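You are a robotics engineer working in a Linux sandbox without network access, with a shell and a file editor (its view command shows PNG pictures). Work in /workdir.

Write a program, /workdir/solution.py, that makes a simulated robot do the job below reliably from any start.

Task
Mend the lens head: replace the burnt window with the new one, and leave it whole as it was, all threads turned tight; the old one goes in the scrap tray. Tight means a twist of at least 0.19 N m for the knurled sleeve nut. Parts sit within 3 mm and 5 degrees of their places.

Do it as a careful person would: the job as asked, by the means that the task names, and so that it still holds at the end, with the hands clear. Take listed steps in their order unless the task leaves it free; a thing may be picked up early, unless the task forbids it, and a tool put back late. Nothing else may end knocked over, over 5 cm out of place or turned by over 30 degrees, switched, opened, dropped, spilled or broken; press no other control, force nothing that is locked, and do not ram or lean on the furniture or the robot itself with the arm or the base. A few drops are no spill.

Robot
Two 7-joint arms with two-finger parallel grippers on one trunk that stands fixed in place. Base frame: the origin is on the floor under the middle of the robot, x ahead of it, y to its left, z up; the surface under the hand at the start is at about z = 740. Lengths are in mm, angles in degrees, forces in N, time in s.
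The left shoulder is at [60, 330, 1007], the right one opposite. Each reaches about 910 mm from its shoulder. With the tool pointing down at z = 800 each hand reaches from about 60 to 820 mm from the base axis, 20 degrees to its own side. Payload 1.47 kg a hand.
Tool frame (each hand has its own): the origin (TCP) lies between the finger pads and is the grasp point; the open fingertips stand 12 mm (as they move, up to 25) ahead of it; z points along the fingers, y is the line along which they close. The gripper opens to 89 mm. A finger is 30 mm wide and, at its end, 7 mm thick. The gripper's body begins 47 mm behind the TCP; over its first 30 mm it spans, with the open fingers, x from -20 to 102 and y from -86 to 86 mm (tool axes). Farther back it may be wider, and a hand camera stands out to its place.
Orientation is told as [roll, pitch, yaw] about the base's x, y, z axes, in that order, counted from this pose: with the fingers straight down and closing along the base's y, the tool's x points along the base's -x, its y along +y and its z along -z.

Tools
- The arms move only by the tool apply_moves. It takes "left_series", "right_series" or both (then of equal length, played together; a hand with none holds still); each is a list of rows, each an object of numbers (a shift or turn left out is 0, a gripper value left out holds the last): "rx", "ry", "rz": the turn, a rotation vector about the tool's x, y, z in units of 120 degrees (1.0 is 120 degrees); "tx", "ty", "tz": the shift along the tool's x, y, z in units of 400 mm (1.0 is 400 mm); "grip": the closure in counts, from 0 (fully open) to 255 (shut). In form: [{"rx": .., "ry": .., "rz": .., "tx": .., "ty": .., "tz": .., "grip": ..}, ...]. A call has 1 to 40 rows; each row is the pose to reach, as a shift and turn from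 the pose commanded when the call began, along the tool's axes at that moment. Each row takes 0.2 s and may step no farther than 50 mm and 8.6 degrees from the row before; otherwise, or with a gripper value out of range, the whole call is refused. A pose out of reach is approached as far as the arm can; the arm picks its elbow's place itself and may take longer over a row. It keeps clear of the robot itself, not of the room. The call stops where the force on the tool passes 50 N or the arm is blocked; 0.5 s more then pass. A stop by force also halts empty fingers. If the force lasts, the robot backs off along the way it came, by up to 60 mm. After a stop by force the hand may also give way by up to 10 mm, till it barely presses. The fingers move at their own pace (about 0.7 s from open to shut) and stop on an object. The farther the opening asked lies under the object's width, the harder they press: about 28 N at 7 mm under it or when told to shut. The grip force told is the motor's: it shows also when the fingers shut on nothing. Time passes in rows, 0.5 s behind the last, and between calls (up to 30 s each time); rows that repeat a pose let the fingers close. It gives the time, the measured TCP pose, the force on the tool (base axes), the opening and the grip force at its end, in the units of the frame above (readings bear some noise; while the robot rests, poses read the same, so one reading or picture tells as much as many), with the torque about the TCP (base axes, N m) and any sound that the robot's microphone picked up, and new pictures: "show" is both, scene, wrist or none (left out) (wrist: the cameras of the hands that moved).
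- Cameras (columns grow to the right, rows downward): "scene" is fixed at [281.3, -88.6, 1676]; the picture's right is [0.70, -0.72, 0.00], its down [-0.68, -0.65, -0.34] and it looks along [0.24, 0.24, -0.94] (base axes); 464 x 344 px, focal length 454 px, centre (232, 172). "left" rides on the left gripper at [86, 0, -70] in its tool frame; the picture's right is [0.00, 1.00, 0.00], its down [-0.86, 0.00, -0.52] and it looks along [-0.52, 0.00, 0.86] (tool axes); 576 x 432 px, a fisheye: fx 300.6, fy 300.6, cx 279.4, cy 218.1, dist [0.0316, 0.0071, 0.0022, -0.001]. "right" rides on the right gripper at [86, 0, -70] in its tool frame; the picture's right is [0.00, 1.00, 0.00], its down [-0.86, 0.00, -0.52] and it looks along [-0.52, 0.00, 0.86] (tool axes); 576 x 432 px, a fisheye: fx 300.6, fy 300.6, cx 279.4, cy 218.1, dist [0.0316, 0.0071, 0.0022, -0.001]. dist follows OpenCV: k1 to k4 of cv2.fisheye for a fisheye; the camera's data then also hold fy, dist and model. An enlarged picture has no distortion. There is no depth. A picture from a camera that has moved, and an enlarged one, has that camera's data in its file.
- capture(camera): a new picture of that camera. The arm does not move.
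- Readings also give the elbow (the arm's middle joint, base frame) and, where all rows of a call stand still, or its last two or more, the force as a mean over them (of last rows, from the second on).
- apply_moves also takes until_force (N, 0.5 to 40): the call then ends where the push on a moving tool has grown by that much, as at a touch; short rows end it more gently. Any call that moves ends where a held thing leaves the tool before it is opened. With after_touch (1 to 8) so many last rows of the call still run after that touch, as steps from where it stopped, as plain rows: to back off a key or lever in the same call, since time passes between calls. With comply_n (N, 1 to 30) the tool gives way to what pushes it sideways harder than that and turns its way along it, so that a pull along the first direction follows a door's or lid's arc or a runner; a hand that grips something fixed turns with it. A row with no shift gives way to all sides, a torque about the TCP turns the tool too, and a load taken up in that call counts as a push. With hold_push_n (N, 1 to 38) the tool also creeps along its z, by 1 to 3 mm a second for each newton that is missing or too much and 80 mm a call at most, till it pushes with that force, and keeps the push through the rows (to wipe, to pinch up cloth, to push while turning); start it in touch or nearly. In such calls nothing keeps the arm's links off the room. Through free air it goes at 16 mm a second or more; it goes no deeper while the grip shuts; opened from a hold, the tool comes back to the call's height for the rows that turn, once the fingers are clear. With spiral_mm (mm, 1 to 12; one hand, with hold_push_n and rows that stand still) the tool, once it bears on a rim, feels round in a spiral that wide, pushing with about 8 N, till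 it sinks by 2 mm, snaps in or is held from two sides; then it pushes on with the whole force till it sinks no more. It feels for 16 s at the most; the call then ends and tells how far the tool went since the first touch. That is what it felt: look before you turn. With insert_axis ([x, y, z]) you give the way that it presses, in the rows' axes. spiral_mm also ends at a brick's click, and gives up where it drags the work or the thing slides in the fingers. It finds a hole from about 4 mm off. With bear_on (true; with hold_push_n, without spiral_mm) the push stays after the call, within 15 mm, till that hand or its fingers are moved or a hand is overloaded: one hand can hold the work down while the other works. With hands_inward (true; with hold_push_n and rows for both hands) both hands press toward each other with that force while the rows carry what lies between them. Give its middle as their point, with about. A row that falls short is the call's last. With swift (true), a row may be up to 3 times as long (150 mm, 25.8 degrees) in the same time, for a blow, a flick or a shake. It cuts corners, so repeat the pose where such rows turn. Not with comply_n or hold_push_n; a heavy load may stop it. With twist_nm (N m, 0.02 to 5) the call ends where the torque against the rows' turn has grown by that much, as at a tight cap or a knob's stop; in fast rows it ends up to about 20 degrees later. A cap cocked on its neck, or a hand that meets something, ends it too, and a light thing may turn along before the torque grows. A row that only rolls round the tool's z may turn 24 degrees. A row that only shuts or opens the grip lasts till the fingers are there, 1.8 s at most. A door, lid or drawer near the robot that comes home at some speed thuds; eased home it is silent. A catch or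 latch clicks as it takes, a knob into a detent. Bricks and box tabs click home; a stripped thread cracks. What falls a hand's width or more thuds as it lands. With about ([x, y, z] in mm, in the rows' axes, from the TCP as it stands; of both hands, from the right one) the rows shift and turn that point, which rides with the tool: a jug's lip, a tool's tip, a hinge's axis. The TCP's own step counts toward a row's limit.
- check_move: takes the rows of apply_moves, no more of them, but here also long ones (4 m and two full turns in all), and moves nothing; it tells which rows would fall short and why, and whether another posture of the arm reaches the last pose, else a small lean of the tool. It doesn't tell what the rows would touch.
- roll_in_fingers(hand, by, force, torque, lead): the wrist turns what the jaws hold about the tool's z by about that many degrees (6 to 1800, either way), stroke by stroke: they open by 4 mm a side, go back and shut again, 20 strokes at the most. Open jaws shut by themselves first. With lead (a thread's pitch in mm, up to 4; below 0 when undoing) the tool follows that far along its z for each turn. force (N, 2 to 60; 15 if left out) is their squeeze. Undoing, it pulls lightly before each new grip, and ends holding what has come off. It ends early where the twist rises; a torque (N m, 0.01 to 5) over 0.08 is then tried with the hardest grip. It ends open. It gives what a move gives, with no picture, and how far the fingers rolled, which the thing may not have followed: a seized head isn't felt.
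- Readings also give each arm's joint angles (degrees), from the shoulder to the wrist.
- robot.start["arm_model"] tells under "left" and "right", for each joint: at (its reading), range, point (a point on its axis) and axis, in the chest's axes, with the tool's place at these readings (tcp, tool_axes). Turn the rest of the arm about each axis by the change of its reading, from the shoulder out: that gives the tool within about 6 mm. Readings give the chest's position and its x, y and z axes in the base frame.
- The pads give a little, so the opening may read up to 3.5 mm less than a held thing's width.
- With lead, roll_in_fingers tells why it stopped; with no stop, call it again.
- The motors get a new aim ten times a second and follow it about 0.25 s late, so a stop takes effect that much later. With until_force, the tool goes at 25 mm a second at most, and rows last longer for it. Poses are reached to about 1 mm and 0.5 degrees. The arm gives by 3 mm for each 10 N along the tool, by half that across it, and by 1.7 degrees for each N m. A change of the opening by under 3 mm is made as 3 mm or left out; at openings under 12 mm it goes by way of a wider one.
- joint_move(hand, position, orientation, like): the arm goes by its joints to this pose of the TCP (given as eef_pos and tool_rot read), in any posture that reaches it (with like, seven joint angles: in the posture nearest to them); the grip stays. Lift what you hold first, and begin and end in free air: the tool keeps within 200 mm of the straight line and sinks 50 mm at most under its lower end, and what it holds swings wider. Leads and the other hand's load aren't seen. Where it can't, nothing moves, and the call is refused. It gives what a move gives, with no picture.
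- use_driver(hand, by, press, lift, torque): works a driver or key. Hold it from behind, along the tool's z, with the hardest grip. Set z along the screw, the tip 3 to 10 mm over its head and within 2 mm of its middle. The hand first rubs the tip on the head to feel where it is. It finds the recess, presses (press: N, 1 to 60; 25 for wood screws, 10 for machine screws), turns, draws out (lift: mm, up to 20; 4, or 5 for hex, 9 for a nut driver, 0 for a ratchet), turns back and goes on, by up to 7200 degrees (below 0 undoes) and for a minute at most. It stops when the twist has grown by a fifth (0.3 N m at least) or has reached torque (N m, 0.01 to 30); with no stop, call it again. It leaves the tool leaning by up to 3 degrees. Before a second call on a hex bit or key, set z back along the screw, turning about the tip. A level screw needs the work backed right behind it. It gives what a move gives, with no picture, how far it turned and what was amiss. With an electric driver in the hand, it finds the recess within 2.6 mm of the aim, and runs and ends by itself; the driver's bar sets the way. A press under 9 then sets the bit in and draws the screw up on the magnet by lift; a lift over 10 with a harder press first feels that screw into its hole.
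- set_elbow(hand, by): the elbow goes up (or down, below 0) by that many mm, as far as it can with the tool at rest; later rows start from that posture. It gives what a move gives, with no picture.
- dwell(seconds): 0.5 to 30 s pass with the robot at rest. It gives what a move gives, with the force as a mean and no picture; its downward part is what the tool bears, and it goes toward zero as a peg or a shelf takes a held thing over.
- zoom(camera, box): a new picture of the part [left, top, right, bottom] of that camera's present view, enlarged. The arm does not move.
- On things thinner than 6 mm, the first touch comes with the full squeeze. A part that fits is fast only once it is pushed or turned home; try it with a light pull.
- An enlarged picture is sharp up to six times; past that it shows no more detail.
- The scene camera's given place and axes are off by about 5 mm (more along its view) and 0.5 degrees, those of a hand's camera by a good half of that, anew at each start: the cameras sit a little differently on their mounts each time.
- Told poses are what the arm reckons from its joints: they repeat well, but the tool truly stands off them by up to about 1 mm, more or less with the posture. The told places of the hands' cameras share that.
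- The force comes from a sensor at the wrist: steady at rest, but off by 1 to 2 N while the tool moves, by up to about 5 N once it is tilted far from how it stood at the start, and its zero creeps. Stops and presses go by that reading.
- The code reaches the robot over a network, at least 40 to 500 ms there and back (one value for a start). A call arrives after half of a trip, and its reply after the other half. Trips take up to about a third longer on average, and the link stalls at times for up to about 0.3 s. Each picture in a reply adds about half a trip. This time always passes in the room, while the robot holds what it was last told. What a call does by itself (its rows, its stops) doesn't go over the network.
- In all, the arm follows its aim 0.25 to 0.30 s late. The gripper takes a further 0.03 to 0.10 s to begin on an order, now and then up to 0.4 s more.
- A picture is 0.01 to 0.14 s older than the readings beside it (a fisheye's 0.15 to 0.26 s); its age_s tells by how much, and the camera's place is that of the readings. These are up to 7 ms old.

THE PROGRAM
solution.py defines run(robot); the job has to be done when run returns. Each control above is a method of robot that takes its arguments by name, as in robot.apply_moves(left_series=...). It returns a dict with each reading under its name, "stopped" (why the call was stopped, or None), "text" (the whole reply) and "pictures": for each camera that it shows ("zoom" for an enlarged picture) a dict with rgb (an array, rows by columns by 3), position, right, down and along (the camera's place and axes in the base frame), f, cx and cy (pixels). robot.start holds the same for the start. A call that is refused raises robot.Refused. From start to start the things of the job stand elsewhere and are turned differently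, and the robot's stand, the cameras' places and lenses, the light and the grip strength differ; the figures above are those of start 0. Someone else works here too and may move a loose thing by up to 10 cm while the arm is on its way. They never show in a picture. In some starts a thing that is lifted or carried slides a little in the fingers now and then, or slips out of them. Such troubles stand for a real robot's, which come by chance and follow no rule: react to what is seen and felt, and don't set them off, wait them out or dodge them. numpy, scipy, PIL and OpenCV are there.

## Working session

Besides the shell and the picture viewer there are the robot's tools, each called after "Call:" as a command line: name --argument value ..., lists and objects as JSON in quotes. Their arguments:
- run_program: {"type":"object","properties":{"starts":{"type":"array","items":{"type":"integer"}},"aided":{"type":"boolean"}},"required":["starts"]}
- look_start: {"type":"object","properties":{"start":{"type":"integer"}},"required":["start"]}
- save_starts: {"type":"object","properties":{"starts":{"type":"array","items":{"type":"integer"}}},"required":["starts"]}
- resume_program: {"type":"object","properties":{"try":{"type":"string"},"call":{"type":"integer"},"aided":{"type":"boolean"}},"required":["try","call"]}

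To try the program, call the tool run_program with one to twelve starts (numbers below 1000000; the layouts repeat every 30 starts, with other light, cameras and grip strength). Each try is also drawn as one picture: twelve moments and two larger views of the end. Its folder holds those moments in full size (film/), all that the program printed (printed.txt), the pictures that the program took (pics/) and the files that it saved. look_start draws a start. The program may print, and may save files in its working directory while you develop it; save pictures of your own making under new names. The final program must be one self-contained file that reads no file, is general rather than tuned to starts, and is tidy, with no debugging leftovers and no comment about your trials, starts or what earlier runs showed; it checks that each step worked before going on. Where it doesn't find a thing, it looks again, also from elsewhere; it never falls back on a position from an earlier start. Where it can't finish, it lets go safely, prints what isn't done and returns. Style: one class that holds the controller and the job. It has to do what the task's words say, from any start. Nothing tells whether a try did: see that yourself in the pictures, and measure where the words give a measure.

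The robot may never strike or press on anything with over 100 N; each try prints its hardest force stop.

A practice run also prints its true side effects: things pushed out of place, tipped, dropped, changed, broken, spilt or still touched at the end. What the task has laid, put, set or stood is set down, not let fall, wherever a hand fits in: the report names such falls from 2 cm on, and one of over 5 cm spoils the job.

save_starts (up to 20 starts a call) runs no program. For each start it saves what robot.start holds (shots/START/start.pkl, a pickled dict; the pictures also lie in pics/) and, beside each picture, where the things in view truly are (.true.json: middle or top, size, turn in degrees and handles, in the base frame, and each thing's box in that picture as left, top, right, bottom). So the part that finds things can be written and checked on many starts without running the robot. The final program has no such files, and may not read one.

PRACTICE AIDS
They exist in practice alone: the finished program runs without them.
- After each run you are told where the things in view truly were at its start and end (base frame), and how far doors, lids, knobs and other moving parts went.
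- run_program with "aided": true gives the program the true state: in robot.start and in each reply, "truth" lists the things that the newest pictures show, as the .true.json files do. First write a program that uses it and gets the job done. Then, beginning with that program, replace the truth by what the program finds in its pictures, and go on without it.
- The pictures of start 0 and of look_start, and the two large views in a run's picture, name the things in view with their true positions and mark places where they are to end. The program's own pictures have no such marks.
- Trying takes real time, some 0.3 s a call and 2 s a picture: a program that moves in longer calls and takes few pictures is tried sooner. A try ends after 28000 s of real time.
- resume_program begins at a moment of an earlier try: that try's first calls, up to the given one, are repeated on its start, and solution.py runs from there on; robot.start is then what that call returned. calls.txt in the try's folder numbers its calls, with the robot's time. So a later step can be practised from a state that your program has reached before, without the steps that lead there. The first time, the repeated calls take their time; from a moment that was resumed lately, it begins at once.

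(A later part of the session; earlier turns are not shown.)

```bash
cd /workdir && cut -c1-260 runs/012_start7/log.txt | head -330
```

```text
> empty_hand ()
> retire (left)
  #1 1.4 l 3  [379.9, 94.6, 1077.8] [0.1, 0.0, 50.0] F [-0.2, -0.1, 0.0] Tz 0.0 gap 88.7 J7 -94.5 el 1303  
  #2 4.0 l 8  [330.4, 380.9, 1061.6] [0.0, 0.1, 49.8] F [-0.1, -0.2, 0.0] Tz -0.01 gap 88.7 J7 -124.4 el 1252  
> take_stock ()
  > find_head ()
    #3 6.7 r 8  [440.1, -40.1, 1042.3] [-0.1, -0.2, -15.0] F [0.6, -0.2, 0.1] Tz 0.01 gap 88.7 J7 -127.2 el 1299  
    < likely_places (view1, body) = ([ 600 -573  752], [ 597 -537  752], [ 498 -129  752], [ 657 -528  752], [519 -96 752]) cpu 0.3
    recognise view2 <body [ 615.4 -558.9  720.9] tilt 0.0 hd 165 m 0.12 err [  98.4 -438.9  -31.1] truetilt 0> colour True
    recognise view3 <body [ 597.5 -498.1  751.9] tilt 0.0 hd 167 m 0.51 err [  80.5 -378.1   -0.1] truetilt 0> colour True
    recognise view4 <body [ 509.1 -116.9  724.1] tilt 0.0 hd 41 m 0.71 err [ -7.9   3.1 -27.9] truetilt 0> colour False
    recognise view5 <body [ 637.4 -477.5  777.6] tilt 0.0 hd 122 m 0.21 err [ 120.4 -357.5   25.6] truetilt 0> colour True
    recognise view6 <body [ 515.7 -119.6  707.6] tilt 0.0 hd -112 m 0.00> colour True
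    #10 17.2 r 6  [439.2, -230.2, 1041.4] [0.3, 0.2, -15.0] F [0.2, 0.2, -0.1] Tz 0.0 gap 88.7 J7 -129.2 el 1276  
    < likely_places (view7, body) = ([ 603 -552  752], [ 603 -588  752], [ 504 -102  752], [ 507 -138  752], [ 558 -129  752]) cpu 0.3
    recognise view8 <body [ 619.8 -549.4  728.1] tilt 0.0 hd -37 m 0.48 err [ 102.8 -429.4  -23.9] truetilt 0> colour True
    recognise view9 <body [ 577.3 -522.3  776.9] tilt 0.0 hd 101 m 0.10 err [  60.3 -402.3   24.9] truetilt 0> colour True
    recognise view10 <body [ 506.9 -121.9  771.2] tilt 0.0 hd 0 m 0.00> colour True
    recognise view11 <body [ 504.9 -124.3  735.7] tilt 0.0 hd 157 m 0.77 err [-12.1  -4.3 -16.3] truetilt 0> colour False
    recognise view12 <body [ 514.6 -119.3  758.1] tilt 0.0 hd 0 m 0.00> colour True
    #17 28.7 r 10  [420.9, 130.1, 1040.7] [-0.2, 0.1, -15.1] F [0.2, 0.1, 0.5] Tz 0.0 gap 88.7 J7 -124.6 el 1246  
    < likely_places (view13, body) = ([ 495 -135  752], [ 597 -537  752], [ 654 -525  752], [522 -99 752], [ 510 -180  752]) cpu 0.3
    recognise view14 <body [ 507.4 -108.3  724.2] tilt 0.0 hd 65 m 0.64 err [ -9.6  11.7 -27.8] truetilt 0> colour True
  > calibrate (right)
    #20 33.9 r 8  [507.6, -108.8, 908.8] [-0.1, 0.0, -25.0] F [-0.1, 0.2, -0.1] Tz -0.01 gap 88.7 J7 -140.7 el 1280  
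    recognise view15 <body+neck+burnt+ring+nozzle+nut [ 520.8 -121.7  737.5] tilt 0.5 hd -74 m 0.42 err [  3.9  -1.9 -14.5] truetilt 0> colour True
PRINT Taking stock again: the lens head is not where it was
> empty_hand ()
  #22 37.0 r 4  [507.4, -108.6, 952.7] [0.0, -0.1, -24.9] F [0.2, -0.1, 0.0] Tz 0.0 gap 88.7 J7 -137.1 el 1288  
  #23 38.5 r 1 g54 [507.5, -108.5, 952.6] [0.0, -0.1, -24.9] F [0.3, 0.0, 0.1] Tz 0.0 gap 70.0 J7 -137.1 el 1288  
> retire (left)
  #24 40.0 l 2  [329.5, 379.6, 1061.8] [0.0, 0.0, 50.3] F [-0.1, -0.1, 0.0] Tz 0.01 gap 88.7 J7 -123.7 el 1251  
> take_stock ()
  > find_head ()
    #25 41.5 r 2  [507.9, -108.0, 966.1] [0.0, -0.1, -24.9] F [0.0, 0.1, -0.4] Tz -0.01 gap 70.0 J7 -136.3 el 1289  
    #26 43.4 r 4  [439.2, -40.3, 1042.0] [-0.1, -0.1, -15.2] F [-0.2, 0.5, -0.2] Tz 0.0 gap 70.0 J7 -127.0 el 1300  
    < likely_places (view16, body) = ([ 618 -549  752], [ 498 -126  752], [ 600 -582  752], [519 -96 752], [ 585 -537  752]) cpu 0.3
    recognise view17 <body [ 611.8 -531.1  736.3] tilt 0.0 hd 1 m 0.42 err [  94.8 -411.1  -15.7] truetilt 0> colour True
    recognise view18 <body [ 512.9 -118.4  711.5] tilt 0.0 hd 0 m 0.00> colour True
    recognise view19 <body [ 568.1 -474.8  765.3] tilt 0.0 hd -174 m 0.14 err [  51.1 -354.8   13.3] truetilt 0> colour True
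    recognise view20 <body [ 517.8 -122.2  705. ] tilt 0.0 hd 46 m 0.51 err [  0.8  -2.2 -47. ] truetilt 0> colour True
    recognise view21 <body [ 564.3 -468.4  770.6] tilt 0.0 hd 148 m 0.15 err [  47.3 -348.4   18.6] truetilt 0> colour True
    #33 54.0 r 6  [440.6, -230.5, 1041.0] [0.1, 0.0, -14.9] F [0.2, 0.2, 0.1] Tz 0.0 gap 70.0 J7 -129.4 el 1277  
    < likely_places (view22, body) = ([ 600 -546  752], [ 606 -582  752], [ 504 -102  752], [ 507 -138  752], [ 627 -522  752]) cpu 0.3
    recognise view23 <body [ 609.2 -532.9  748.9] tilt 0.0 hd -149 m 0.50 err [  92.2 -412.9   -3.1] truetilt 0> colour True
    recognise view24 <body [ 607.1 -551.7  752.6] tilt 0.0 hd -74 m 0.27 err [  90.1 -431.7    0.6] truetilt 0> colour True
    recognise view25 <body [ 507.1 -121.7  771.2] tilt 0.0 hd 0 m 0.00> colour True
    recognise view26 <body [ 511.2 -121.8  722. ] tilt 0.0 hd 60 m 0.67 err [ -5.8  -1.8 -30. ] truetilt 0> colour False
    recognise view27 <body [ 607.  -530.5  750.9] tilt 0.0 hd -85 m 0.51 err [  90.  -410.5   -1.1] truetilt 0> colour True
    #40 64.9 r 10  [419.5, 130.3, 1042.8] [0.1, 0.0, -14.8] F [0.1, 0.2, 0.0] Tz -0.01 gap 70.0 J7 -125.1 el 1247  
    < likely_places (view28, body) = ([ 495 -135  752], [ 702 -522  752], [ 606 -546  752], [ 654 -525  752], [ 510 -174  752]) cpu 0.3
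    recognise view29 <body [ 504.3 -105.5  728.1] tilt 0.0 hd -139 m 0.66 err [-12.7  14.5 -23.9] truetilt 0> colour False
    recognise view30 <body [ 709.6 -510.9  745.4] tilt 0.0 hd 88 m 0.35 err [ 192.6 -390.9   -6.6] truetilt 0> colour True
    recognise view31 <body [ 594.1 -478.   748.9] tilt 0.0 hd -169 m 0.35 err [  77.1 -358.    -3.1] truetilt 0> colour True
    recognise view32 <body [ 610.8 -472.4  764.9] tilt 0.0 hd -177 m 0.30 err [  93.8 -352.4   12.9] truetilt 0> colour True
    recognise view33 <body [ 514.4 -121.9  749.5] tilt 0.0 hd 30 m 0.79 err [-2.6 -1.9 -2.5] truetilt 0> colour True
  > calibrate (right)
    #47 76.2 r 8  [514.1, -122.4, 934.7] [0.2, 0.1, -25.3] F [-0.1, 0.1, 0.3] Tz -0.01 gap 70.0 J7 -140.2 el 1285  
    recognise view34 <body+neck+burnt+ring+nozzle+nut [ 515.  -118.2  754.5] tilt 0.4 hd -112 m 0.89 err [-2.1  1.6  2.5] truetilt 0> colour True
    #49 79.8 r 6  [514.3, -122.4, 934.3] [0.0, -0.2, -145.4] F [0.2, -0.1, 0.0] Tz -0.01 gap 70.0 J7 -34.3 el 1252  
    recognise view35 <body+neck+burnt+ring+nozzle+nut [ 520.7 -118.8  754.4] tilt 0.3 hd 136 m 0.88 err [3.6 1.3 2.4] truetilt 0> colour True
    #51 83.1 r 6  [514.3, -122.1, 934.6] [0.1, -0.2, 94.7] F [0.3, -0.3, -0.1] Tz 0.0 gap 70.0 J7 72.6 el 1183  
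    recognise view36 <body+neck+burnt+ring+nozzle+nut [ 517.2 -123.5  754.5] tilt 0.3 hd -9 m 0.89 err [ 0.4 -3.5  2.5] truetilt 0> colour True
    > feel_height (right)
      #53 85.8 r 2  [517.7, -119.9, 933.1] [0.2, -0.2, 95.0] F [0.3, 0.0, 0.2] Tz 0.0 gap 70.0 J7 72.5 el 1182  
      #54 87.2 r 2  [517.5, -120.0, 933.1] [-0.1, 0.2, 94.5] F [0.6, 0.2, 0.1] Tz 0.0 gap 70.0 J7 73.1 el 1181  
      #55 88.7 r 2  [517.6, -120.2, 934.3] [0.2, -0.2, 94.5] F [0.2, 0.3, 0.1] Tz 0.0 gap 70.0 J7 73.0 el 1182  
      #56 90.5 r 1 g145 [517.6, -120.2, 934.2] [0.2, -0.2, 94.5] F [0.2, 0.4, -0.1] Tz 0.0 gap 38.0 J7 73.0 el 1182  
      #57 92.9 r 5  [517.9, -120.3, 906.7] [0.2, -0.2, 94.5] F [0.0, 0.0, 0.0] Tz 0.0 gap 38.0 J7 71.8 el 1172  
      #58 96.1 r 15  [517.9, -119.9, 890.3] [0.2, -0.2, 94.5] F [-0.2, -0.1, 0.7] Tz -0.01 gap 38.0 J7 71.4 el 1169 ['stopped in row 11 (right hand): the force on the tool changed by as much as was asked; the'] 
      #59 97.8 r 3  [517.0, -120.8, 933.5] [0.2, -0.2, 94.5] F [0.1, 0.5, 0.0] Tz -0.01 gap 38.0 J7 73.1 el 1184  
    < feel_height  = 751.8 cpu 0.0
  mount {'left': array([0., 0., 0.]), 'right': array([-3.3, -0.6,  2.6])} head [ 517.7 -120.1  751.8] true [517.0, -120.0, 791.0]
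  > inspect (right)
    #60 101.0 r 11  [517.8, -120.8, 934.0] [0.2, 0.6, -24.4] F [0.0, 0.3, 0.2] Tz 0.0 gap 38.0 J7 -142.4 el 1283  
    #61 102.6 r 2  [517.1, -119.8, 946.6] [0.3, -0.3, -25.4] F [0.2, 0.3, 0.5] Tz 0.0 gap 38.0 J7 -139.5 el 1286  
    recognise view37 <body [ 517.8 -120.8  750.4] tilt 0.0 hd -142 m 0.98 err [ 0.8 -0.8 -1.6] truetilt 0> colour True
    recognise view37 <nut [ 517.3 -120.5  814.9] tilt 0.5 hd -85 m 0.90 err [ 0.3 -0.7 -0.1] truetilt 0> colour True
  stack ('body', 'neck', 'burnt', 'ring', 'nozzle', 'nut') askew None head [ 517.4 -120.6  751.8] loose () plate None
  > survey ((new))
    #63 106.0 r 5  [507.7, -120.9, 1021.8] [0.1, 0.2, 0.0] F [0.4, 0.1, -0.1] Tz -0.01 gap 38.0 J7 -158.7 el 1295  
    < map_tray (view38) = True cpu 0.2
    tray namespace(floor=array([528. , 124.5, 755.8]), yaw=np.float64(90.0)) [527.0, 125.0, 766.0]
    > spot (right, view38, new, None)
      < likely_places (view38, new) = ([699.  -96.  751.8], [744.   63.  751.8], [630.  354.  751.8], [ 657.  -231.   751.8], [ 528.  -231.   751.8]) cpu 0.3
      > identify (view39, new, [699.  -96.  751.8], 751.8)
        recognise view39 <new [658.4 -85.7 830.2] tilt 97.1 hd -94 m 0.67 err [127.8 126.9  78.2] truetilt 0> colour True
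      < identify  = <new [658.4 -85.7 830.2] tilt 97.1 hd -94 m 0.67 err [127.8 126.9  78.2] truetilt 0> cpu 0.8
      > identify (view40, new, [744.   63.  751.8], 751.8)
        recognise view40 <new [755.3  86.2 752.8] tilt 78.6 hd -107 m 0.33 err [222.6 299.3   0.8] truetilt 0> colour False
      > identify (view41, new, [630.  354.  751.8], 751.8)
        recognise view41 <new [622.1 337.5 776. ] tilt 67.8 hd -7 m 0.47 err [100.9 558.3  24. ] truetilt 0> colour True
      > identify (view42, new, [ 657.  -231.   751.8], 751.8)
        recognise view42 <new [ 619.1 -229.3  837.8] tilt 92.8 hd 69 m 0.64 err [92.5  1.6 85.8] truetilt 0> colour True
      < identify  = <new [ 619.1 -229.3  837.8] tilt 92.8 hd 69 m 0.64 err [92.5  1.6 85.8] truetilt 0> cpu 0.9
      > identify (view43, new, [ 528.  -231.   751.8], 751.8)
        recognise view43 <new [ 529.8 -221.7  750.7] tilt 0.3 hd -66 m 0.94 err [-0.2  0.2 -1.3] truetilt 0> colour True
      < identify  = <new [ 529.8 -221.7  750.7] tilt 0.3 hd -66 m 0.94 err [-0.2  0.2 -1.3] truetilt 0> cpu 0.9
stack ('body', 'neck', 'burnt', 'ring', 'nozzle', 'nut') askew None head [ 517.4 -120.6  751.8] loose (<new [ 529.8 -221.7  750.7] tilt 0.3 hd -66 m 0.94 err [-0.2  0.2 -1.3] truetilt 0>) plate 90
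> unscrew ()
  > line_up (right, <nut [ 517.3 -120.5  814.9] tilt 0.5 hd -85 m 0.90 err [ 0.3 -0.7 -0.1] truetilt 0>)
      < reaches (right, [ 517.3 -120.8  853. ], R(yaw -25 pitch 0.0)) = True cpu 0.0
    < plan_grasp (right, <nut [ 517.3 -120.5  814.9] tilt 0.5 hd -85 m 0.90 err [ 0.3 -0.7 -0.1] truetilt 0>) = grasp(yaw -25 pitch 0->0 end False open 70 cost 4) cpu 0.0
    #71 118.5 r 5  [517.2, -121.4, 929.8] [-0.1, -0.1, -25.1] F [0.1, 0.4, -0.1] Tz -0.01 gap 38.0 J7 -141.0 el 1283  
    #72 120.0 r 2  [518.0, -120.3, 924.6] [-0.1, -0.2, -25.0] F [-0.4, 0.4, 0.2] Tz 0.0 gap 38.0 J7 -141.5 el 1282  
    #73 121.7 r 1 g54 [517.9, -120.3, 923.7] [-0.1, -0.2, -25.0] F [-0.2, 0.0, 0.0] Tz 0.0 gap 70.0 J7 -141.5 el 1280  
    recognise view44 <nut [ 517.4 -120.4  815.2] tilt 0.5 hd -84 m 0.86 err [ 0.4 -0.7  0.2] truetilt 0> colour True
    #75 124.1 r 2  [516.3, -120.3, 925.0] [-0.1, -0.2, -25.0] F [-0.1, 0.1, -0.3] Tz -0.01 gap 70.0 J7 -141.2 el 1282  
    recognise view45 <nut [ 517.3 -120.6  815.3] tilt 0.4 hd -80 m 0.85 err [ 0.3 -0.8  0.3] truetilt 0> colour True
    #77 126.5 r 2  [517.7, -120.6, 924.5] [0.1, 0.3, -25.0] F [0.3, 0.2, -0.3] Tz 0.0 gap 70.0 J7 -141.9 el 1281  
    #78 128.0 r 2  [517.0, -121.1, 925.9] [0.1, 0.3, -25.0] F [-0.3, 0.1, -0.2] Tz 0.0 gap 70.0 J7 -141.8 el 1281  
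    #79 129.6 r 2  [518.0, -120.4, 924.7] [-0.1, -0.2, -25.0] F [-0.3, 0.1, -0.2] Tz 0.0 gap 70.0 J7 -141.4 el 1282  
  < line_up  = (grasp(yaw -25 pitch 0->0 end False open 70 cost 4), <nut [ 517.3 -120.6  815.3] tilt 0.4 hd -80 m 0.85 err [ 0.3 -0.8  0.3] truetilt 0>) cpu 0.4
  #80 133.2 r 13  [518.1, -120.2, 924.8] [-0.3, 0.0, 43.4] F [0.0, 0.0, 0.2] Tz 0.0 gap 70.0 J7 120.7 el 1146  
  > close_in (right, <nut [ 517.3 -120.6  815.3] tilt 0.4 hd -80 m 0.85 err [ 0.3 -0.8  0.3] truetilt 0>, grasp(yaw -25 pitch 0->0 end False open 70 cost 4))
    #81 137.5 r 16  [516.6, -121.3, 853.2] [-0.2, 0.0, 43.7] F [0.1, 0.6, 0.1] Tz -0.01 gap 70.0 J7 118.2 el 1123  
    #82 138.9 r 2  [517.8, -120.7, 853.6] [-0.2, 0.0, 43.6] F [0.0, 0.5, -0.1] Tz -0.01 gap 70.0 J7 118.3 el 1123  
    #83 140.3 r 2  [517.7, -120.7, 853.6] [-0.7, 0.0, 43.1] F [0.0, 0.3, 0.0] Tz -0.02 gap 70.0 J7 118.9 el 1122  
    #84 142.0 r 2  [516.9, -121.3, 853.3] [-0.2, 0.0, 43.6] F [0.0, 0.2, 0.2] Tz -0.01 gap 70.0 J7 118.2 el 1123  
    #85 144.1 r 1 g255 [516.0, -120.2, 853.9] [0.0, 0.1, 43.8] F [-2.2, 1.6, 0.3] Tz 0.24 gap 52.4 J7 118.1 el 1123  
  #86 147.9 r 13  [515.9, -119.2, 854.9] [0.2, -0.2, -16.0] F [-1.3, 3.6, 0.0] Tz -0.05 gap 52.0 J7 -156.9 el 1264  nut [ 517 -120  842] t0
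  #87 149.4 r 1 g68 [517.0, -121.1, 855.0] [-0.1, 0.0, -16.3] F [0.1, 0.1, -0.1] Tz -0.01 gap 64.8 J7 -156.8 el 1263  
  #88 153.3 r 14  [517.3, -121.3, 855.0] [-0.3, 0.1, 36.7] F [0.0, 0.0, 0.0] Tz -0.01 gap 64.8 J7 125.0 el 1120  
  #89 155.3 r 1 g255 [516.3, -119.9, 855.1] [-0.1, 0.0, 37.0] F [-3.0, 1.6, 2.4] Tz -0.03 gap 53.3 J7 124.8 el 1120  
  #90 159.1 r 13  [516.3, -119.2, 856.1] [0.1, 0.0, -22.7] F [-0.6, 3.6, -0.1] Tz -0.05 gap 53.3 J7 -151.2 el 1262  
  #91 160.7 r 1 g68 [516.9, -120.7, 856.2] [0.2, 0.0, -23.1] F [0.2, 0.5, -0.1] Tz -0.01 gap 64.8 J7 -151.0 el 1262  
  #92 164.3 r 13  [516.4, -120.7, 856.5] [-0.2, 0.1, 35.3] F [0.4, 0.8, 0.3] Tz -0.01 gap 64.8 J7 126.4 el 1118  
  #93 166.4 r 1 g255 [516.2, -119.8, 856.3] [0.0, 0.1, 35.8] F [-2.2, 1.7, 0.4] Tz -0.02 gap 53.3 J7 126.0 el 1120  
  #94 170.3 r 13  [516.4, -119.5, 857.5] [0.1, -0.1, -23.7] F [0.7, 2.6, -1.2] Tz -0.05 gap 53.3 J7 -150.2 el 1262  nut [ 517 -120  844] t0
  #95 171.8 r 1 g68 [516.9, -121.4, 857.4] [0.1, -0.1, -24.2] F [-0.1, 0.5, 0.0] Tz -0.01 gap 64.8 J7 -150.1 el 1262  
  #96 175.4 r 13  [517.0, -120.6, 857.2] [-0.3, 0.0, 35.4] F [0.0, 0.4, -0.1] Tz -0.01 gap 64.8 J7 126.2 el 1118  
  #97 177.6 r 1 g255 [517.0, -119.5, 857.0] [-0.1, -0.1, 35.9] F [0.3, 3.0, -0.1] Tz -0.04 gap 53.3 J7 125.8 el 1118  
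  #98 181.2 r 13  [516.5, -119.5, 858.2] [0.1, -0.3, -24.1] F [-0.1, 3.6, 0.3] Tz -0.05 gap 52.7 J7 -150.2 el 1260  
  > draw_off (right, <nut [ 517.3 -120.6  820.3] tilt 0.0 hd 0 m 0.00>)
    #99 182.8 r 4  [516.5, -119.6, 858.3] [0.1, -0.4, -23.8] F [1.3, 2.9, 0.5] Tz -0.05 gap 52.7 J7 -150.3 el 1261 ['stopped in row 3 (right hand): the force on the tool changed by as much as was asked; the '] 
    #100 184.3 r 2  [516.5, -119.6, 858.3] [0.1, -0.3, -23.7] F [0.5, 3.9, 0.6] Tz -0.04 gap 52.7 J7 -150.4 el 1261  
  < draw_off  = False cpu 0.0
  #101 185.8 r 1 g68 [516.6, -121.0, 858.2] [-0.4, -0.1, -24.2] F [0.1, 0.2, 0.0] Tz -0.01 gap 65.5 J7 -150.0 el 1261  
  #102 189.5 r 13  [517.1, -121.0, 858.4] [-0.2, 0.0, 35.5] F [0.1, 0.1, 0.4] Tz 0.0 gap 65.5 J7 126.0 el 1117  
  #103 191.5 r 1 g255 [516.4, -119.8, 858.8] [0.0, 0.0, 35.8] F [0.3, 3.2, 0.0] Tz -0.04 gap 52.7 J7 125.8 el 1118  
  #104 195.1 r 13  [516.7, -120.2, 859.5] [0.1, 0.0, -23.8] F [-1.2, 2.7, -0.2] Tz -0.02 gap 52.4 J7 -150.5 el 1260  nut [ 517 -121  847] t0
< truncated lines 143-195 >
...89  ring [407 -23 869] t0; nozzle [407 -23 890] t0
    #138 251.0 r 5  [408.4, -24.2, 813.7] [-0.1, 0.0, -25.0] F [0.0, -0.1, -1.6] Tz -0.01 gap 40.9 J7 -134.9 el 1264  ring [407 -24 795] t0; nozzle [407 -24 816] t0
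    > check_load (right)
      recognise view50 <ring+nozzle [407.4 -25.4 786.2] tilt 0.5 hd -86 m 0.86 err [ 0.4 -1.5  0.2] truetilt 0> colour True
    load [ 0.4 -1.4 27.5] [-0.3 -0.6]
    > set_down (right, [408.  -24.  751.8], R(yaw -25 pitch 0.0))
      #140 253.3 r 2  [409.1, -22.2, 813.4] [-0.1, 0.0, -25.0] F [-0.2, -0.2, -1.2] Tz -0.01 gap 40.9 J7 -134.9 el 1264  ring [408 -22 795] t0; nozzle [408 -22 816] t0
      #141 255.8 r 7  [408.9, -22.6, 784.3] [-0.1, 0.0, -25.0] F [-0.1, 0.2, -1.6] Tz 0.0 gap 40.9 J7 -138.7 el 1251  ring [407 -22 766] t0; nozzle [407 -22 787] t0
      #142 257.6 r 8  [409.2, -23.1, 779.8] [-0.1, 0.0, -25.0] F [0.2, 0.3, -0.2] Tz 0.0 gap 40.9 J7 -139.1 el 1249 ['stopped in row 5 (right hand): the force on the tool changed by as much as was asked; the '] ring [408 -23 761] t0; nozzle [408 -23 782] t0
      > let_go (right)
        #143 259.0 r 1 g94 [409.1, -23.0, 779.8] [-0.1, 0.0, -25.0] F [-0.2, 0.3, 0.1] Tz 0.0 gap 56.0 J7 -139.1 el 1249  
        #144 261.3 r 6  [409.2, -23.4, 841.6] [-0.1, 0.0, -25.0] F [-0.2, 0.2, -0.3] Tz -0.01 gap 56.0 J7 -131.7 el 1273  
    recognise view51 <ring+nozzle [408.  -23.6 751.6] tilt 0.4 hd -85 m 0.89 err [ 0.  -0.7 -0.4] truetilt 0> colour True
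> scrap ()
  > pick (left, <burnt [ 517.4 -120.6  824.8] tilt 0.0 hd 0 m 0.00>)
    > calibrate (left)
      > retire (right)
        #146 263.8 r 3  [409.4, -22.9, 888.5] [-0.1, 0.0, -25.0] F [-0.3, 0.4, -0.3] Tz -0.01 gap 56.0 J7 -125.7 el 1288  
        #147 267.1 r 11  [329.2, -380.5, 1061.5] [0.1, 0.0, -50.0] F [0.0, 0.3, -0.2] Tz -0.01 gap 56.0 J7 -97.8 el 1176  
      #148 271.1 l 15  [516.7, -120.0, 935.2] [-0.1, 0.2, 25.0] F [0.3, 0.3, -0.2] Tz 0.0 gap 88.7 J7 -109.7 el 1212  
      recognise view53 <body+neck+burnt [ 518.  -121.5  751. ] tilt 0.4 hd -95 m 0.90 err [ 0.9 -1.7 -1. ] truetilt 0> colour True
      #151 275.0 l 6  [516.8, -120.9, 936.0] [0.2, 0.0, 145.3] F [0.2, 0.4, 0.0] Tz -0.01 gap 88.7 J7 4.0 el 1209  
      recognise view54 <body+neck+burnt [ 518.5 -118.3  751.1] tilt 0.4 hd -42 m 0.85 err [ 1.6  1.5 -0.9] truetilt 0> colour True
      #153 278.1 l 6  [517.8, -119.8, 937.5] [0.0, -0.2, -94.8] F [0.4, 0.1, 0.2] Tz 0.0 gap 88.7 J7 116.2 el 1197  
      recognise view55 <body+neck+burnt [ 515.4 -119.5  751.3] tilt 0.1 hd 5 m 0.90 err [-1.6  0.5 -0.7] truetilt 0> colour True
    mount {'left': array([-0.1,  1.9, -0.7]), 'right': array([-3.3, -0.6,  2.6])} head [ 517.3 -119.8  751.8] true [517.0, -120.0, 791.0]
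    > line_up (left, <burnt [ 517.4 -120.6  824.8] tilt 0.0 hd 0 m 0.00>)
        < reaches (left, [ 517.4 -120.6  852.1], R(yaw 25 pitch 0.0)) = True cpu 0.0
      < plan_grasp (left, <burnt [ 517.4 -120.6  824.8] tilt 0.0 hd 0 m 0.00>) = grasp(yaw 25 pitch 0->0 end False open 57 cost 4) cpu 0.0
      #156 282.7 l 11  [516.8, -121.0, 937.4] [-0.1, 0.1, 24.6] F [0.9, -0.1, 0.6] Tz 0.0 gap 88.7 J7 -110.5 el 1211  
      #157 284.3 l 3  [517.5, -119.4, 887.1] [-0.1, 0.2, 25.0] F [0.0, -0.1, 0.0] Tz -0.01 gap 88.7 J7 -110.1 el 1206  
      #158 285.9 l 2  [517.5, -121.6, 880.9] [0.1, -0.3, 25.0] F [0.2, 0.0, 0.2] Tz -0.01 gap 88.7 J7 -109.6 el 1203  
      #159 287.3 l 1 g91 [517.6, -121.4, 880.8] [0.1, -0.3, 25.0] F [0.2, -0.1, 0.2] Tz -0.01 gap 56.9 J7 -109.6 el 1203  
      recognise view56 <burnt [ 517.  -120.4  824.9] tilt 0.1 hd -65 m 0.87 err [ 0.  -0.5 -0.1] truetilt 0> colour True
      #161 289.8 l 2  [516.5, -120.9, 881.5] [0.1, -0.3, 25.0] F [0.2, -0.1, 0.1] Tz 0.0 gap 56.9 J7 -109.6 el 1204  
      recognise view57 <burnt [ 517.2 -120.3  824.7] tilt 0.1 hd -35 m 0.85 err [ 0.2 -0.3 -0.3] truetilt 0> colour True
      #163 292.3 l 2  [517.8, -119.8, 880.4] [-0.1, 0.2, 25.0] F [0.1, -0.1, 0.0] Tz 0.0 gap 56.9 J7 -110.0 el 1204  
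      #164 293.8 l 2  [517.0, -120.7, 881.6] [-0.1, 0.1, 25.0] F [0.1, 0.0, -0.1] Tz -0.01 gap 56.9 J7 -109.9 el 1204  
      #165 295.4 l 2  [517.7, -119.7, 881.4] [-0.1, 0.1, 25.0] F [0.2, 0.0, 0.1] Tz 0.0 gap 56.9 J7 -110.0 el 1204  
    < line_up  = (grasp(yaw 25 pitch 0->0 end False open 57 cost 4), <burnt [ 517.2 -120.3  824.7] tilt 0.1 hd -35 m 0.85 err [ 0.2 -0.3 -0.3] truetilt 0>) cpu 0.3
    > close_in (left, <burnt [ 517.2 -120.3  824.7] tilt 0.1 hd -35 m 0.85 err [ 0.2 -0.3 -0.3] truetilt 0>, grasp(yaw 25 pitch 0->0 end False open 57 cost 4))
      #166 297.8 l 7  [516.7, -120.4, 851.4] [-0.1, 0.1, 25.0] F [0.3, -0.1, 0.0] Tz -0.01 gap 56.9 J7 -109.8 el 1197  
      #167 299.4 l 2  [517.5, -119.6, 851.6] [-0.1, 0.1, 25.0] F [0.2, 0.0, 0.2] Tz -0.01 gap 56.9 J7 -109.9 el 1198  
      #168 300.8 l 2  [516.6, -120.3, 851.5] [-0.1, 0.1, 25.0] F [0.2, -0.1, 0.0] Tz 0.0 gap 56.9 J7 -109.8 el 1198  
      #169 302.2 l 2  [517.6, -121.1, 852.6] [-0.1, 0.1, 25.0] F [0.3, 0.0, -0.1] Tz -0.01 gap 56.9 J7 -109.8 el 1196  
      #170 304.4 l 1 g255 [517.5, -120.7, 853.3] [0.2, 0.2, 25.0] F [-0.4, 0.8, 2.5] Tz -0.01 gap 40.9 J7 -109.8 el 1196  
    > draw_off (left, <burnt [ 517.2 -120.3  824.7] tilt 0.1 hd -35 m 0.85 err [ 0.2  0.7 -0.3] truetilt 0>)
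      #171 306.3 l 4  [517.5, -120.8, 860.3] [0.3, 0.3, 25.0] F [0.3, 0.0, -0.5] Tz -0.01 gap 40.9 J7 -109.7 el 1198  burnt [ 517 -121  841] t0
    < draw_off  = True cpu 0.0
  < pick  = grasp(yaw 25 pitch 0->0 end False open 57 cost 4) cpu 0.9
  #172 307.8 l 2  [517.8, -121.1, 874.8] [0.3, 0.3, 25.0] F [0.2, 0.0, -0.4] Tz -0.01 gap 40.9 J7 -109.7 el 1199  burnt [ 518 -121  856] t0
  #173 311.5 l 13  [527.5, 124.5, 875.6] [-0.1, -0.2, 0.1] F [0.3, -0.1, -0.2] Tz -0.01 gap 40.9 J7 -156.1 el 1279  burnt [527 124 857] t0
  #174 313.1 l 2  [527.7, 124.0, 859.0] [-0.1, -0.1, 0.1] F [0.2, -0.1, -0.4] Tz -0.01 gap 40.9 J7 -156.0 el 1275  burnt [528 124 840] t0
  < map_tray (view58) = True cpu 0.2
  tray namespace(floor=array([526.5, 124.5, 755.8]), yaw=np.float64(90.0)) [527.0, 125.0, 766.0]
  > check_load (left)
    recognise view59 <burnt [527.8 123.9 830.6] tilt 0.4 hd 166 m 0.84 err [-0.3 -0.1 -0.4] truetilt 0> colour True
  load [-0.  -0.1 28.4] [0.3 0. ]
  > set_down (left, [526.5 124.5 755.8], R(yaw 0 pitch 0.0))
    #177 316.7 l 3  [526.1, 124.8, 817.1] [0.2, 0.1, 0.1] F [0.3, 0.0, -0.4] Tz 0.0 gap 40.9 J7 -155.6 el 1266  burnt [526 125 798] t0
    #178 319.2 l 7  [526.8, 124.5, 790.0] [0.2, 0.1, 0.1] F [0.2, 0.1, -0.2] Tz -0.01 gap 40.9 J7 -155.4 el 1256  burnt [527 124 771] t0
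    #179 321.3 l 8  [527.6, 124.1, 784.2] [0.2, 0.0, 0.1] F [0.3, 0.0, 0.2] Tz -0.01 gap 40.9 J7 -155.3 el 1255 ['stopped in row 5 (left hand): the force on the tool changed by as much as was asked; the c'] burnt [527 124 766] t0
    > let_go (left)
      #180 322.8 l 1 g94 [526.8, 125.1, 784.4] [0.2, 0.0, 0.1] F [0.3, 0.1, 0.1] Tz 0.0 gap 56.0 J7 -155.3 el 1255  
      #181 324.7 l 4  [527.1, 124.6, 818.1] [0.2, 0.0, 0.1] F [0.4, 0.0, -0.1] Tz -0.01 gap 56.0 J7 -155.3 el 1266  
  #182 326.3 l 3  [526.8, 125.0, 867.5] [0.2, 0.0, 0.1] F [0.3, 0.1, 0.0] Tz -0.01 gap 56.0 J7 -155.5 el 1277  
  recognise view60 <burnt [527.4 124.  755.8] tilt 0.2 hd -112 m 0.90 err [ 0.4 -0.  -0.2] truetilt 0> colour True
  < map_tray (view61) = True cpu 0.2
  tray namespace(floor=array([526.5, 124.5, 755.8]), yaw=np.float64(90.0)) [527.0, 125.0, 766.0]
> fit_on (new)
  > retire (left)
    #185 329.7 l 2  [527.2, 124.2, 875.2] [0.2, 0.0, 0.1] F [0.3, 0.2, -0.1] Tz -0.02 gap 56.0 J7 -155.4 el 1279  
    #186 331.5 l 3  [526.9, 123.7, 874.8] [0.2, 0.0, 50.2] F [0.4, -0.1, -0.1] Tz -0.02 gap 56.0 J7 -106.4 el 1279  
    #187 334.5 l 10  [330.9, 381.8, 1062.1] [0.1, -0.1, 49.9] F [0.1, 0.1, 0.0] Tz -0.01 gap 56.0 J7 -127.7 el 1257  
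    < reaches (right, [ 529.8 -221.8  778. ], R(yaw 85 pitch 0.0)) = True cpu 0.0
  < plan_grasp (right, <new [ 529.8 -221.7  750.7] tilt 0.3 hd -66 m 0.94 err [-0.2  0.2 -1.3] truetilt 0>) = grasp(yaw 85 pitch 0->0 end False open 57 cost 10) cpu 0.1
  > pick (right, <new [ 529.8 -221.7  750.7] tilt 0.3 hd -66 m 0.94 err [-0.2  0.2 -1.3] truetilt 0>)
    > line_up (right, <new [ 529.8 -221.7  750.7] tilt 0.3 hd -66 m 0.94 err [-0.2  0.2 -1.3] truetilt 0>)
        < reaches (right, [ 529.8 -221.8  778. ], R(yaw 85 pitch 0.0)) = True cpu 0.0
      < plan_grasp (right, <new [ 529.8 -221.7  750.7] tilt 0.3 hd -66 m 0.94 err [-0.2  0.2 -1.3] truetilt 0>) = grasp(yaw 85 pitch 0->0 end False open 57 cost 10) cpu 0.1
      #190 339.0 r 10  [329.5, -380.1, 1061.4] [0.1, 0.1, 84.7] F [-0.2, 0.1, 0.2] Tz -0.01 gap 56.0 J7 88.5 el 1264  
      #191 341.8 r 9  [528.5, -219.7, 876.1] [-0.3, -0.2, 85.6] F [0.2, 0.1, -0.1] Tz -0.01 gap 56.0 J7 109.0 el 1289  
      #192 343.6 r 3  [529.4, -222.8, 806.6] [0.2, -0.1, 84.6] F [0.3, 0.5, 0.0] Tz -0.01 gap 56.0 J7 110.9 el 1273  
      recognise view62 <new [ 531.9 -222.6  752.2] tilt 0.3 hd 13 m 0.78 err [ 2.  -0.6  0.2] truetilt 0> colour True
      #194 346.0 r 2  [533.0, -222.2, 808.9] [0.1, -0.1, 85.0] F [-0.4, 0.3, 0.4] Tz -0.01 gap 56.0 J7 110.3 el 1273  
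      recognise view63 <new [ 531.5 -222.5  752.1] tilt 0.4 hd 18 m 0.78 err [ 1.6 -0.5  0.1] truetilt 0> colour True
      #196 348.4 r 2  [531.3, -222.4, 809.2] [-0.2, 0.2, 85.0] F [-0.1, -0.3, 0.4] Tz -0.01 gap 56.0 J7 110.9 el 1273  
      #197 349.8 r 2  [531.5, -222.1, 808.1] [0.1, -0.1, 85.1] F [-0.1, 0.1, 0.4] Tz -0.01 gap 56.0 J7 110.4 el 1273  
      #198 351.2 r 2  [531.4, -222.2, 808.1] [0.1, -0.1, 85.1] F [-0.2, 0.1, 0.4] Tz -0.01 gap 56.0 J7 110.3 el 1273  
    < line_up  = (grasp(yaw 85 pitch 0->0 end False open 57 cost 10), <new [ 531.5 -222.5  752.1] tilt 0.4 hd 18 m 0.78 err [ 1.6 -0.5  0.1] truetilt 0>) cpu 0.3
    > close_in (right, <new [ 531.5 -222.5  752.1] tilt 0.4 hd 18 m 0.78 err [ 1.6 -0.5  0.1] truetilt 0>, grasp(yaw 85 pitch 0->0 end False open 57 cost 10))
      #199 353.7 r 7  [531.5, -223.9, 779.7] [0.2, -0.1, 85.0] F [-0.2, 0.2, 0.1] Tz -0.01 gap 56.0 J7 110.8 el 1264  
      #200 355.2 r 2  [531.5, -222.2, 778.8] [-0.2, 0.2, 85.1] F [-0.1, 0.4, 0.0] Tz 0.0 gap 56.0 J7 111.6 el 1264  
      #201 356.7 r 2  [531.6, -222.2, 779.9] [0.1, -0.1, 85.0] F [-0.5, 0.2, 0.2] Tz 0.0 gap 56.0 J7 110.9 el 1264  
      #202 358.1 r 2  [531.8, -222.5, 778.8] [0.2, -0.1, 85.0] F [-0.5, 0.4, -0.1] Tz -0.01 gap 56.0 J7 111.0 el 1264  
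      #203 360.4 r 1 g255 [531.8, -222.7, 778.9] [0.3, -0.1, 85.1] F [-0.3, 0.2, 0.5] Tz 0.0 gap 40.9 J7 110.8 el 1264  new [ 532 -222  762] t0
    > draw_off (right, <new [ 531.5 -222.5  752.1] tilt 0.4 hd 18 m 0.78 err [-0.4 -0.5  0.1] truetilt 0>)
      #204 362.3 r 4  [531.3, -222.8, 786.8] [0.2, -0.1, 85.1] F [-0.4, 0.4, -0.6] Tz -0.01 gap 40.9 J7 110.6 el 1266  new [ 531 -223  769] t0
    < draw_off  = True cpu 0.0
  < pick  = grasp(yaw 85 pitch 0->0 end False open 57 cost 10) cpu 0.4
  > lower_onto_head (right)
    #205 364.5 r 6  [532.0, -222.5, 875.3] [0.2, -0.1, 85.1] F [-0.3, 0.2, -0.2] Tz -0.01 gap 40.9 J7 108.9 el 1288  new [ 532 -222  858] t0
    #206 367.8 r 11  [531.7, -222.3, 875.0] [0.0, 0.2, -25.1] F [0.0, 0.0, -0.4] Tz 0.0 gap 40.0 J7 -137.5 el 1287  
    #207 370.1 r 6  [517.0, -119.9, 874.9] [0.0, 0.3, -24.8] F [-0.4, 0.0, -0.3] Tz 0.0 gap 40.0 J7 -123.9 el 1278  new [ 518 -121  857] t0
    #208 371.5 r 2  [516.5, -120.2, 869.7] [-0.2, -0.2, -24.8] F [0.0, 0.1, 0.2] Tz 0.0 gap 40.0 J7 -123.1 el 1278  new [ 517 -121  852] t0
    > check_load (right)
      recognise view64 <new [ 518.  -122.5  842.5] tilt 0.2 hd -28 m 0.70 err [ 1.  -1.5  0.5] truetilt 0> colour True
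    load [-2.2 -1.3 27.3] [-0.4 -0.2]
    recognise view65 <body+neck [ 518.  -121.5  752. ] tilt 0.3 hd -135 m 0.80 err [ 0.9 -1.6  0. ] truetilt 0> colour True
    #211 374.6 r 2  [516.3, -119.2, 862.1] [0.3, -0.4, -25.3] F [-0.2, 0.3, 0.3] Tz -0.01 gap 40.0 J7 -122.3 el 1278  new [ 517 -120  844] t0
    #212 377.1 r 7  [516.4, -119.5, 852.1] [0.3, -0.4, -25.3] F [-0.2, 0.0, 0.8] Tz 0.0 gap 40.0 J7 -121.8 el 1274 ['stopped in row 7 (right hand): the force on the tool changed by as much as was asked; the '] new [ 517 -120  835] t0
  < lower_onto_head  = True cpu 0.3
  > let_go (right)
    #213 378.6 r 1 g97 [516.5, -119.5, 852.1] [0.3, -0.4, -25.3] F [0.1, 0.4, 0.4] Tz 0.0 gap 55.3 J7 -121.8 el 1274  
    #214 380.5 r 4  [516.7, -120.1, 885.8] [0.3, -0.4, -25.3] F [0.1, 0.2, 0.1] Tz -0.01 gap 55.3 J7 -123.7 el 1282  
  > inspect (right)
    #215 382.1 r 3  [517.8, -120.8, 946.4] [0.1, 0.2, -24.8] F [-0.2, 0.5, -0.1] Tz -0.01 gap 55.3 J7 -127.0 el 1289  
    recognise view66 <body [ 517.6 -121.1  751.8] tilt 0.0 hd -97 m 0.96 err [ 0.6 -1.1 -0.2] truetilt 0> colour True
    recognise view66 <nut [ 514.4 -122.5  800.9] tilt 11.8 hd 129 m 0.56 err [109.1   6.5  48.9] truetilt 0> colour False
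    recognise view66 <nozzle [ 517.2 -120.7  830.1] tilt 4.2 hd -174 m 0.66 err [107.8 -97.8  66.1] truetilt 0> colour False
    recognise view66 <ring [ 518.  -120.9  825.4] tilt 0.9 hd -85 m 0.83 err [110.  -98.   73.4] truetilt 0> colour False
    recognise view66 <burnt [ 518.1 -120.8  824.5] tilt 1.0 hd -109 m 0.88 err [  -9.  -245.    68.5] truetilt 0> colour False
    recognise view66 <new [ 518.1 -120.8  824.5] tilt 1.0 hd -109 m 0.88 err [ 1.  -1.  -0.5] truetilt 0> colour True
  stack ('body', 'neck', 'new') askew None head [ 517.6 -121.1  751.8] loose (<nut [ 402.5 -125.6  752.2] tilt 0.4 hd -95 m 0.77 err [ 0.5 -0.8  0.2] truetilt 0>, <ring+nozzle [408.  -23.6 751.6] tilt 0.4 hd -85 m 0.89 err [ 0.  -0.7 -0.4] truetilt 0>, <burnt 
> fit_on (ring)
    < reaches (right, [408.  -23.7 778.8], R(yaw -25 pitch 0.0)) = True cpu 0.0
  < plan_grasp (right, <ring+nozzle [408.  -23.6 751.6] tilt 0.4 hd -85 m 0.89 err [ 0.  -0.7 -0.4] truetilt 0>) = grasp(yaw -25 pitch 0->0 end False open 57 cost 4) cpu 0.1
  > pick (right, <ring+nozzle [408.  -23.6 751.6] tilt 0.4 hd -85 m 0.89 err [ 0.  -0.7 -0.4] truetilt 0>)
    > line_up (right, <ring+nozzle [408.  -23.6 751.6] tilt 0.4 hd -85 m 0.89 err [ 0.  -0.7 -0.4] truetilt 0>)
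        < reaches (right, [408.  -23.7 778.8], R(yaw -25 pitch 0.0)) = True cpu 0.0
      < plan_grasp (right, <ring+nozzle [408.  -23.6 751.6] tilt 0.4 hd -85 m 0.89 err [ 0.  -0.7 -0.4] truetilt 0>) = grasp(yaw -25 pitch 0->0 end False open 57 cost 4) cpu 0.1
      #219 388.0 r 5  [408.3, -23.2, 887.5] [0.0, -0.3, -25.0] F [-0.1, 0.2, 0.0] Tz 0.0 gap 55.3 J7 -109.8 el 1294  
      #220 389.8 r 3  [408.3, -24.1, 836.7] [-0.1, 0.4, -25.0] F [-0.4, 0.1, 0.8] Tz 0.0 gap 55.3 J7 -106.1 el 1284  
      recognise view67 <ring+nozzle [408.  -23.9 751.5] tilt 0.4 hd -86 m 0.89 err [ 0.  -1.  -0.5] truetilt 0> colour True
      #222 392.1 r 2  [408.2, -24.0, 836.9] [-0.2, -0.1, -25.0] F [-0.4, 0.2, 0.5] Tz 0.0 gap 55.3 J7 -105.4 el 1284  
      recognise view68 <ring+nozzle [408.  -23.7 751.7] tilt 0.4 hd -87 m 0.88 err [ 0.  -0.8 -0.3] truetilt 0> colour True
      #224 394.4 r 2  [407.4, -23.7, 837.1] [0.2, -0.3, -25.0] F [0.0, -0.2, 0.2] Tz 0.0 gap 55.3 J7 -105.4 el 1285  
```

```bash
cd /workdir && cut -c1-230 runs/012_start7/log.txt | sed -n '143,196p'
```

```text
    #105 197.0 r 4  [516.7, -121.0, 866.9] [0.0, -0.1, -24.3] F [-0.3, 0.1, -1.4] Tz -0.01 gap 52.4 J7 -149.5 el 1263  nut [ 517 -122  854] t0
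  < draw_off  = True cpu 0.0
  > park (right)
      < reaches (right, [ 401.4 -125.6  789.8], R(yaw -25 pitch 0.0)) = True cpu 0.0
    < free_place (right, 0) = ([ 402.  -126.   751.8], R(yaw -25 pitch 0.0)) cpu 0.0
    #107 199.7 r 5  [517.0, -121.3, 938.5] [0.0, -0.1, -24.3] F [0.2, 0.1, -1.0] Tz -0.01 gap 52.4 J7 -144.0 el 1280  nut [ 518 -122  925] t0
    #108 202.5 r 7  [401.6, -125.3, 938.3] [0.0, 0.0, -25.2] F [0.3, -0.2, -1.1] Tz -0.01 gap 52.0 J7 -106.3 el 1289  nut [ 402 -126  921] t0
    #109 204.9 r 7  [400.9, -125.6, 823.0] [-0.3, 0.1, -24.7] F [0.0, 0.5, -1.5] Tz -0.01 gap 52.0 J7 -128.3 el 1299  nut [ 401 -126  806] t1
    > check_load (right)
      recognise view46 <nut [ 401.3 -127.6  780.2] tilt 0.7 hd -33 m 0.74 err [ 0.5 -1.8  0.2] truetilt 1> colour True
    load [-1.2 -1.5 42.8] [-0.6 -0.4]
    > set_down (right, [ 402.  -126.   751.8], R(yaw -25 pitch 0.0))
      #111 207.4 r 2  [401.2, -123.4, 828.3] [0.2, -0.1, -25.2] F [-0.1, 0.0, -1.1] Tz -0.01 gap 52.0 J7 -123.5 el 1299  nut [ 402 -124  811] t0
      #112 209.8 r 7  [401.8, -124.1, 799.6] [0.2, -0.1, -25.2] F [0.1, 0.0, -1.3] Tz 0.0 gap 52.0 J7 -138.0 el 1290  nut [ 402 -125  782] t0
      #113 211.7 r 8  [401.4, -124.1, 795.0] [0.1, -0.1, -25.2] F [0.0, 0.0, 0.2] Tz 0.0 gap 52.0 J7 -139.2 el 1288 ['stopped in row 5 (right hand): the force on the tool changed by as much as was asked; the '] nut [ 402 -125  777
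      > let_go (right)
        #114 213.2 r 1 g62 [401.4, -124.1, 795.0] [0.1, -0.1, -25.2] F [0.0, 0.1, 0.3] Tz 0.0 gap 66.8 J7 -139.2 el 1288  
        #115 215.4 r 6  [401.6, -124.1, 860.9] [0.2, -0.1, -25.2] F [0.0, 0.2, -0.6] Tz -0.01 gap 66.8 J7 -111.7 el 1298  
    recognise view47 <nut [ 402.5 -125.6  752.2] tilt 0.4 hd -95 m 0.77 err [ 0.5 -0.8  0.2] truetilt 0> colour True
> put_by (<ring+nozzle [ 517.4 -120.6  837.8] tilt 0.0 hd 0 m 0.00>)
    < reaches (right, [ 517.4 -120.6  865.1], R(yaw -25 pitch 0.0)) = True cpu 0.0
  < plan_grasp (right, <ring+nozzle [ 517.4 -120.6  837.8] tilt 0.0 hd 0 m 0.00>) = grasp(yaw -25 pitch 0->0 end False open 57 cost 4) cpu 0.0
  > pick (right, <ring+nozzle [ 517.4 -120.6  837.8] tilt 0.0 hd 0 m 0.00>)
    > line_up (right, <ring+nozzle [ 517.4 -120.6  837.8] tilt 0.0 hd 0 m 0.00>)
        < reaches (right, [ 517.4 -120.6  865.1], R(yaw -25 pitch 0.0)) = True cpu 0.0
      < plan_grasp (right, <ring+nozzle [ 517.4 -120.6  837.8] tilt 0.0 hd 0 m 0.00>) = grasp(yaw -25 pitch 0->0 end False open 57 cost 4) cpu 0.0
      #119 219.2 r 3  [401.2, -124.2, 929.3] [0.2, -0.1, -25.2] F [-0.3, 0.3, 0.0] Tz 0.0 gap 66.8 J7 -106.5 el 1290  
      #120 221.2 r 4  [518.1, -120.3, 930.3] [0.0, 0.0, -25.2] F [-0.1, 0.0, 0.3] Tz -0.01 gap 66.8 J7 -145.3 el 1275  
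      #121 222.7 r 2  [517.0, -120.9, 922.7] [0.0, 0.0, -24.7] F [-0.2, 0.2, -0.2] Tz 0.0 gap 66.8 J7 -146.1 el 1275  
      #122 224.1 r 1 g91 [517.0, -120.8, 922.9] [0.0, 0.0, -24.7] F [-0.1, 0.4, -0.4] Tz 0.0 gap 56.9 J7 -146.1 el 1275  
      recognise view48 <ring+nozzle [ 517.8 -122.4  837.7] tilt 0.5 hd -78 m 0.84 err [ 0.8 -1.5 -0.3] truetilt 0> colour True
      #124 226.7 r 2  [517.1, -122.8, 923.0] [0.0, 0.0, -25.2] F [-0.2, 0.3, 0.0] Tz 0.0 gap 56.9 J7 -145.7 el 1275  
      recognise view49 <ring+nozzle [ 517.7 -122.3  837.9] tilt 0.5 hd -78 m 0.84 err [ 0.8 -1.4 -0.1] truetilt 0> colour True
      #126 229.0 r 2  [518.5, -122.6, 922.8] [0.0, 0.0, -24.7] F [-0.1, 0.2, -0.1] Tz 0.0 gap 56.9 J7 -146.4 el 1275  
      #127 230.6 r 2  [517.8, -122.0, 923.9] [0.0, 0.0, -25.2] F [0.2, 0.2, 0.0] Tz 0.0 gap 56.9 J7 -145.7 el 1275  
      #128 232.0 r 2  [517.8, -122.0, 923.9] [0.0, 0.0, -25.2] F [0.2, 0.2, 0.1] Tz -0.01 gap 56.9 J7 -145.7 el 1275  
    < line_up  = (grasp(yaw -25 pitch 0->0 end False open 57 cost 4), <ring+nozzle [ 517.7 -122.3  837.9] tilt 0.5 hd -78 m 0.84 err [ 0.8 -1.4 -0.1] truetilt 0>) cpu 0.4
    > close_in (right, <ring+nozzle [ 517.7 -122.3  837.9] tilt 0.5 hd -78 m 0.84 err [ 0.8 -1.4 -0.1] truetilt 0>, grasp(yaw -25 pitch 0->0 end False open 57 cost 4))
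      #129 235.7 r 13  [517.5, -121.9, 864.5] [0.0, 0.0, -25.2] F [-0.3, 0.2, 0.2] Tz 0.0 gap 56.9 J7 -150.2 el 1260  
      #130 237.2 r 2  [518.2, -122.8, 864.4] [0.0, 0.0, -25.2] F [0.0, -0.1, -0.1] Tz 0.0 gap 56.9 J7 -150.3 el 1260  
      #131 238.7 r 2  [517.2, -122.2, 865.5] [0.0, 0.0, -25.2] F [-0.1, 0.4, 0.0] Tz -0.01 gap 56.9 J7 -150.1 el 1261  
      #132 240.2 r 2  [518.2, -122.9, 865.3] [0.0, 0.0, -25.2] F [-0.1, 0.5, -0.3] Tz 0.0 gap 56.9 J7 -150.2 el 1260  
      #133 242.4 r 1 g255 [518.1, -122.4, 865.6] [0.1, -0.1, -24.9] F [2.0, 1.8, 1.7] Tz -0.01 gap 40.9 J7 -150.3 el 1260  nozzle [ 517 -122  868] t0
    > draw_off (right, <ring+nozzle [ 517.7 -122.3  837.9] tilt 0.5 hd -78 m 0.84 err [ 0.8 -0.4 -0.1] truetilt 0>)
      #134 244.3 r 4  [517.9, -123.5, 872.5] [0.1, 0.0, -24.9] F [-0.1, -0.3, -1.5] Tz -0.01 gap 40.9 J7 -149.7 el 1263  ring [ 516 -123  854] t0; nozzle [ 516 -123  875] t0
    < draw_off  = True cpu 0.0
  < pick  = grasp(yaw -25 pitch 0->0 end False open 57 cost 4) cpu 0.4
  > park (right, 0)
      < reaches (right, [408.3 -23.9 779.7], R(yaw -25 pitch 0.0)) = True cpu 0.0
    < free_place (right, 0) = ([408.  -24.  751.8], R(yaw -25 pitch 0.0)) cpu 0.0
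    #136 246.3 r 2  [517.6, -123.0, 888.7] [0.1, 0.0, -24.9] F [-0.1, 0.0, -1.2] Tz -0.01 gap 40.9 J7 -148.2 el 1267  ring [ 516 -123  870] t0; nozzle [ 516 -123  891] t0
    #137 248.9 r 8  [408.2, -23.7, 887.2] [0.1, 0.0, -25.0] F [-0.1, 0.4, -1.1] Tz -0.01 gap 40.9 J7 -125.5 el 1289  ring [407 -23 869] t0; nozzle [407 -23 890] t0
    #138 251.0 r 5  [408.4, -24.2, 813.7] [-0.1, 0.0, -25.0] F [0.0, -0.1, -1.6] Tz -0.01 gap 40.9 J7 -134.9 el 1264  ring [407 -24 795] t0; nozzle [407 -24 816] t0
    > check_load (right)
```

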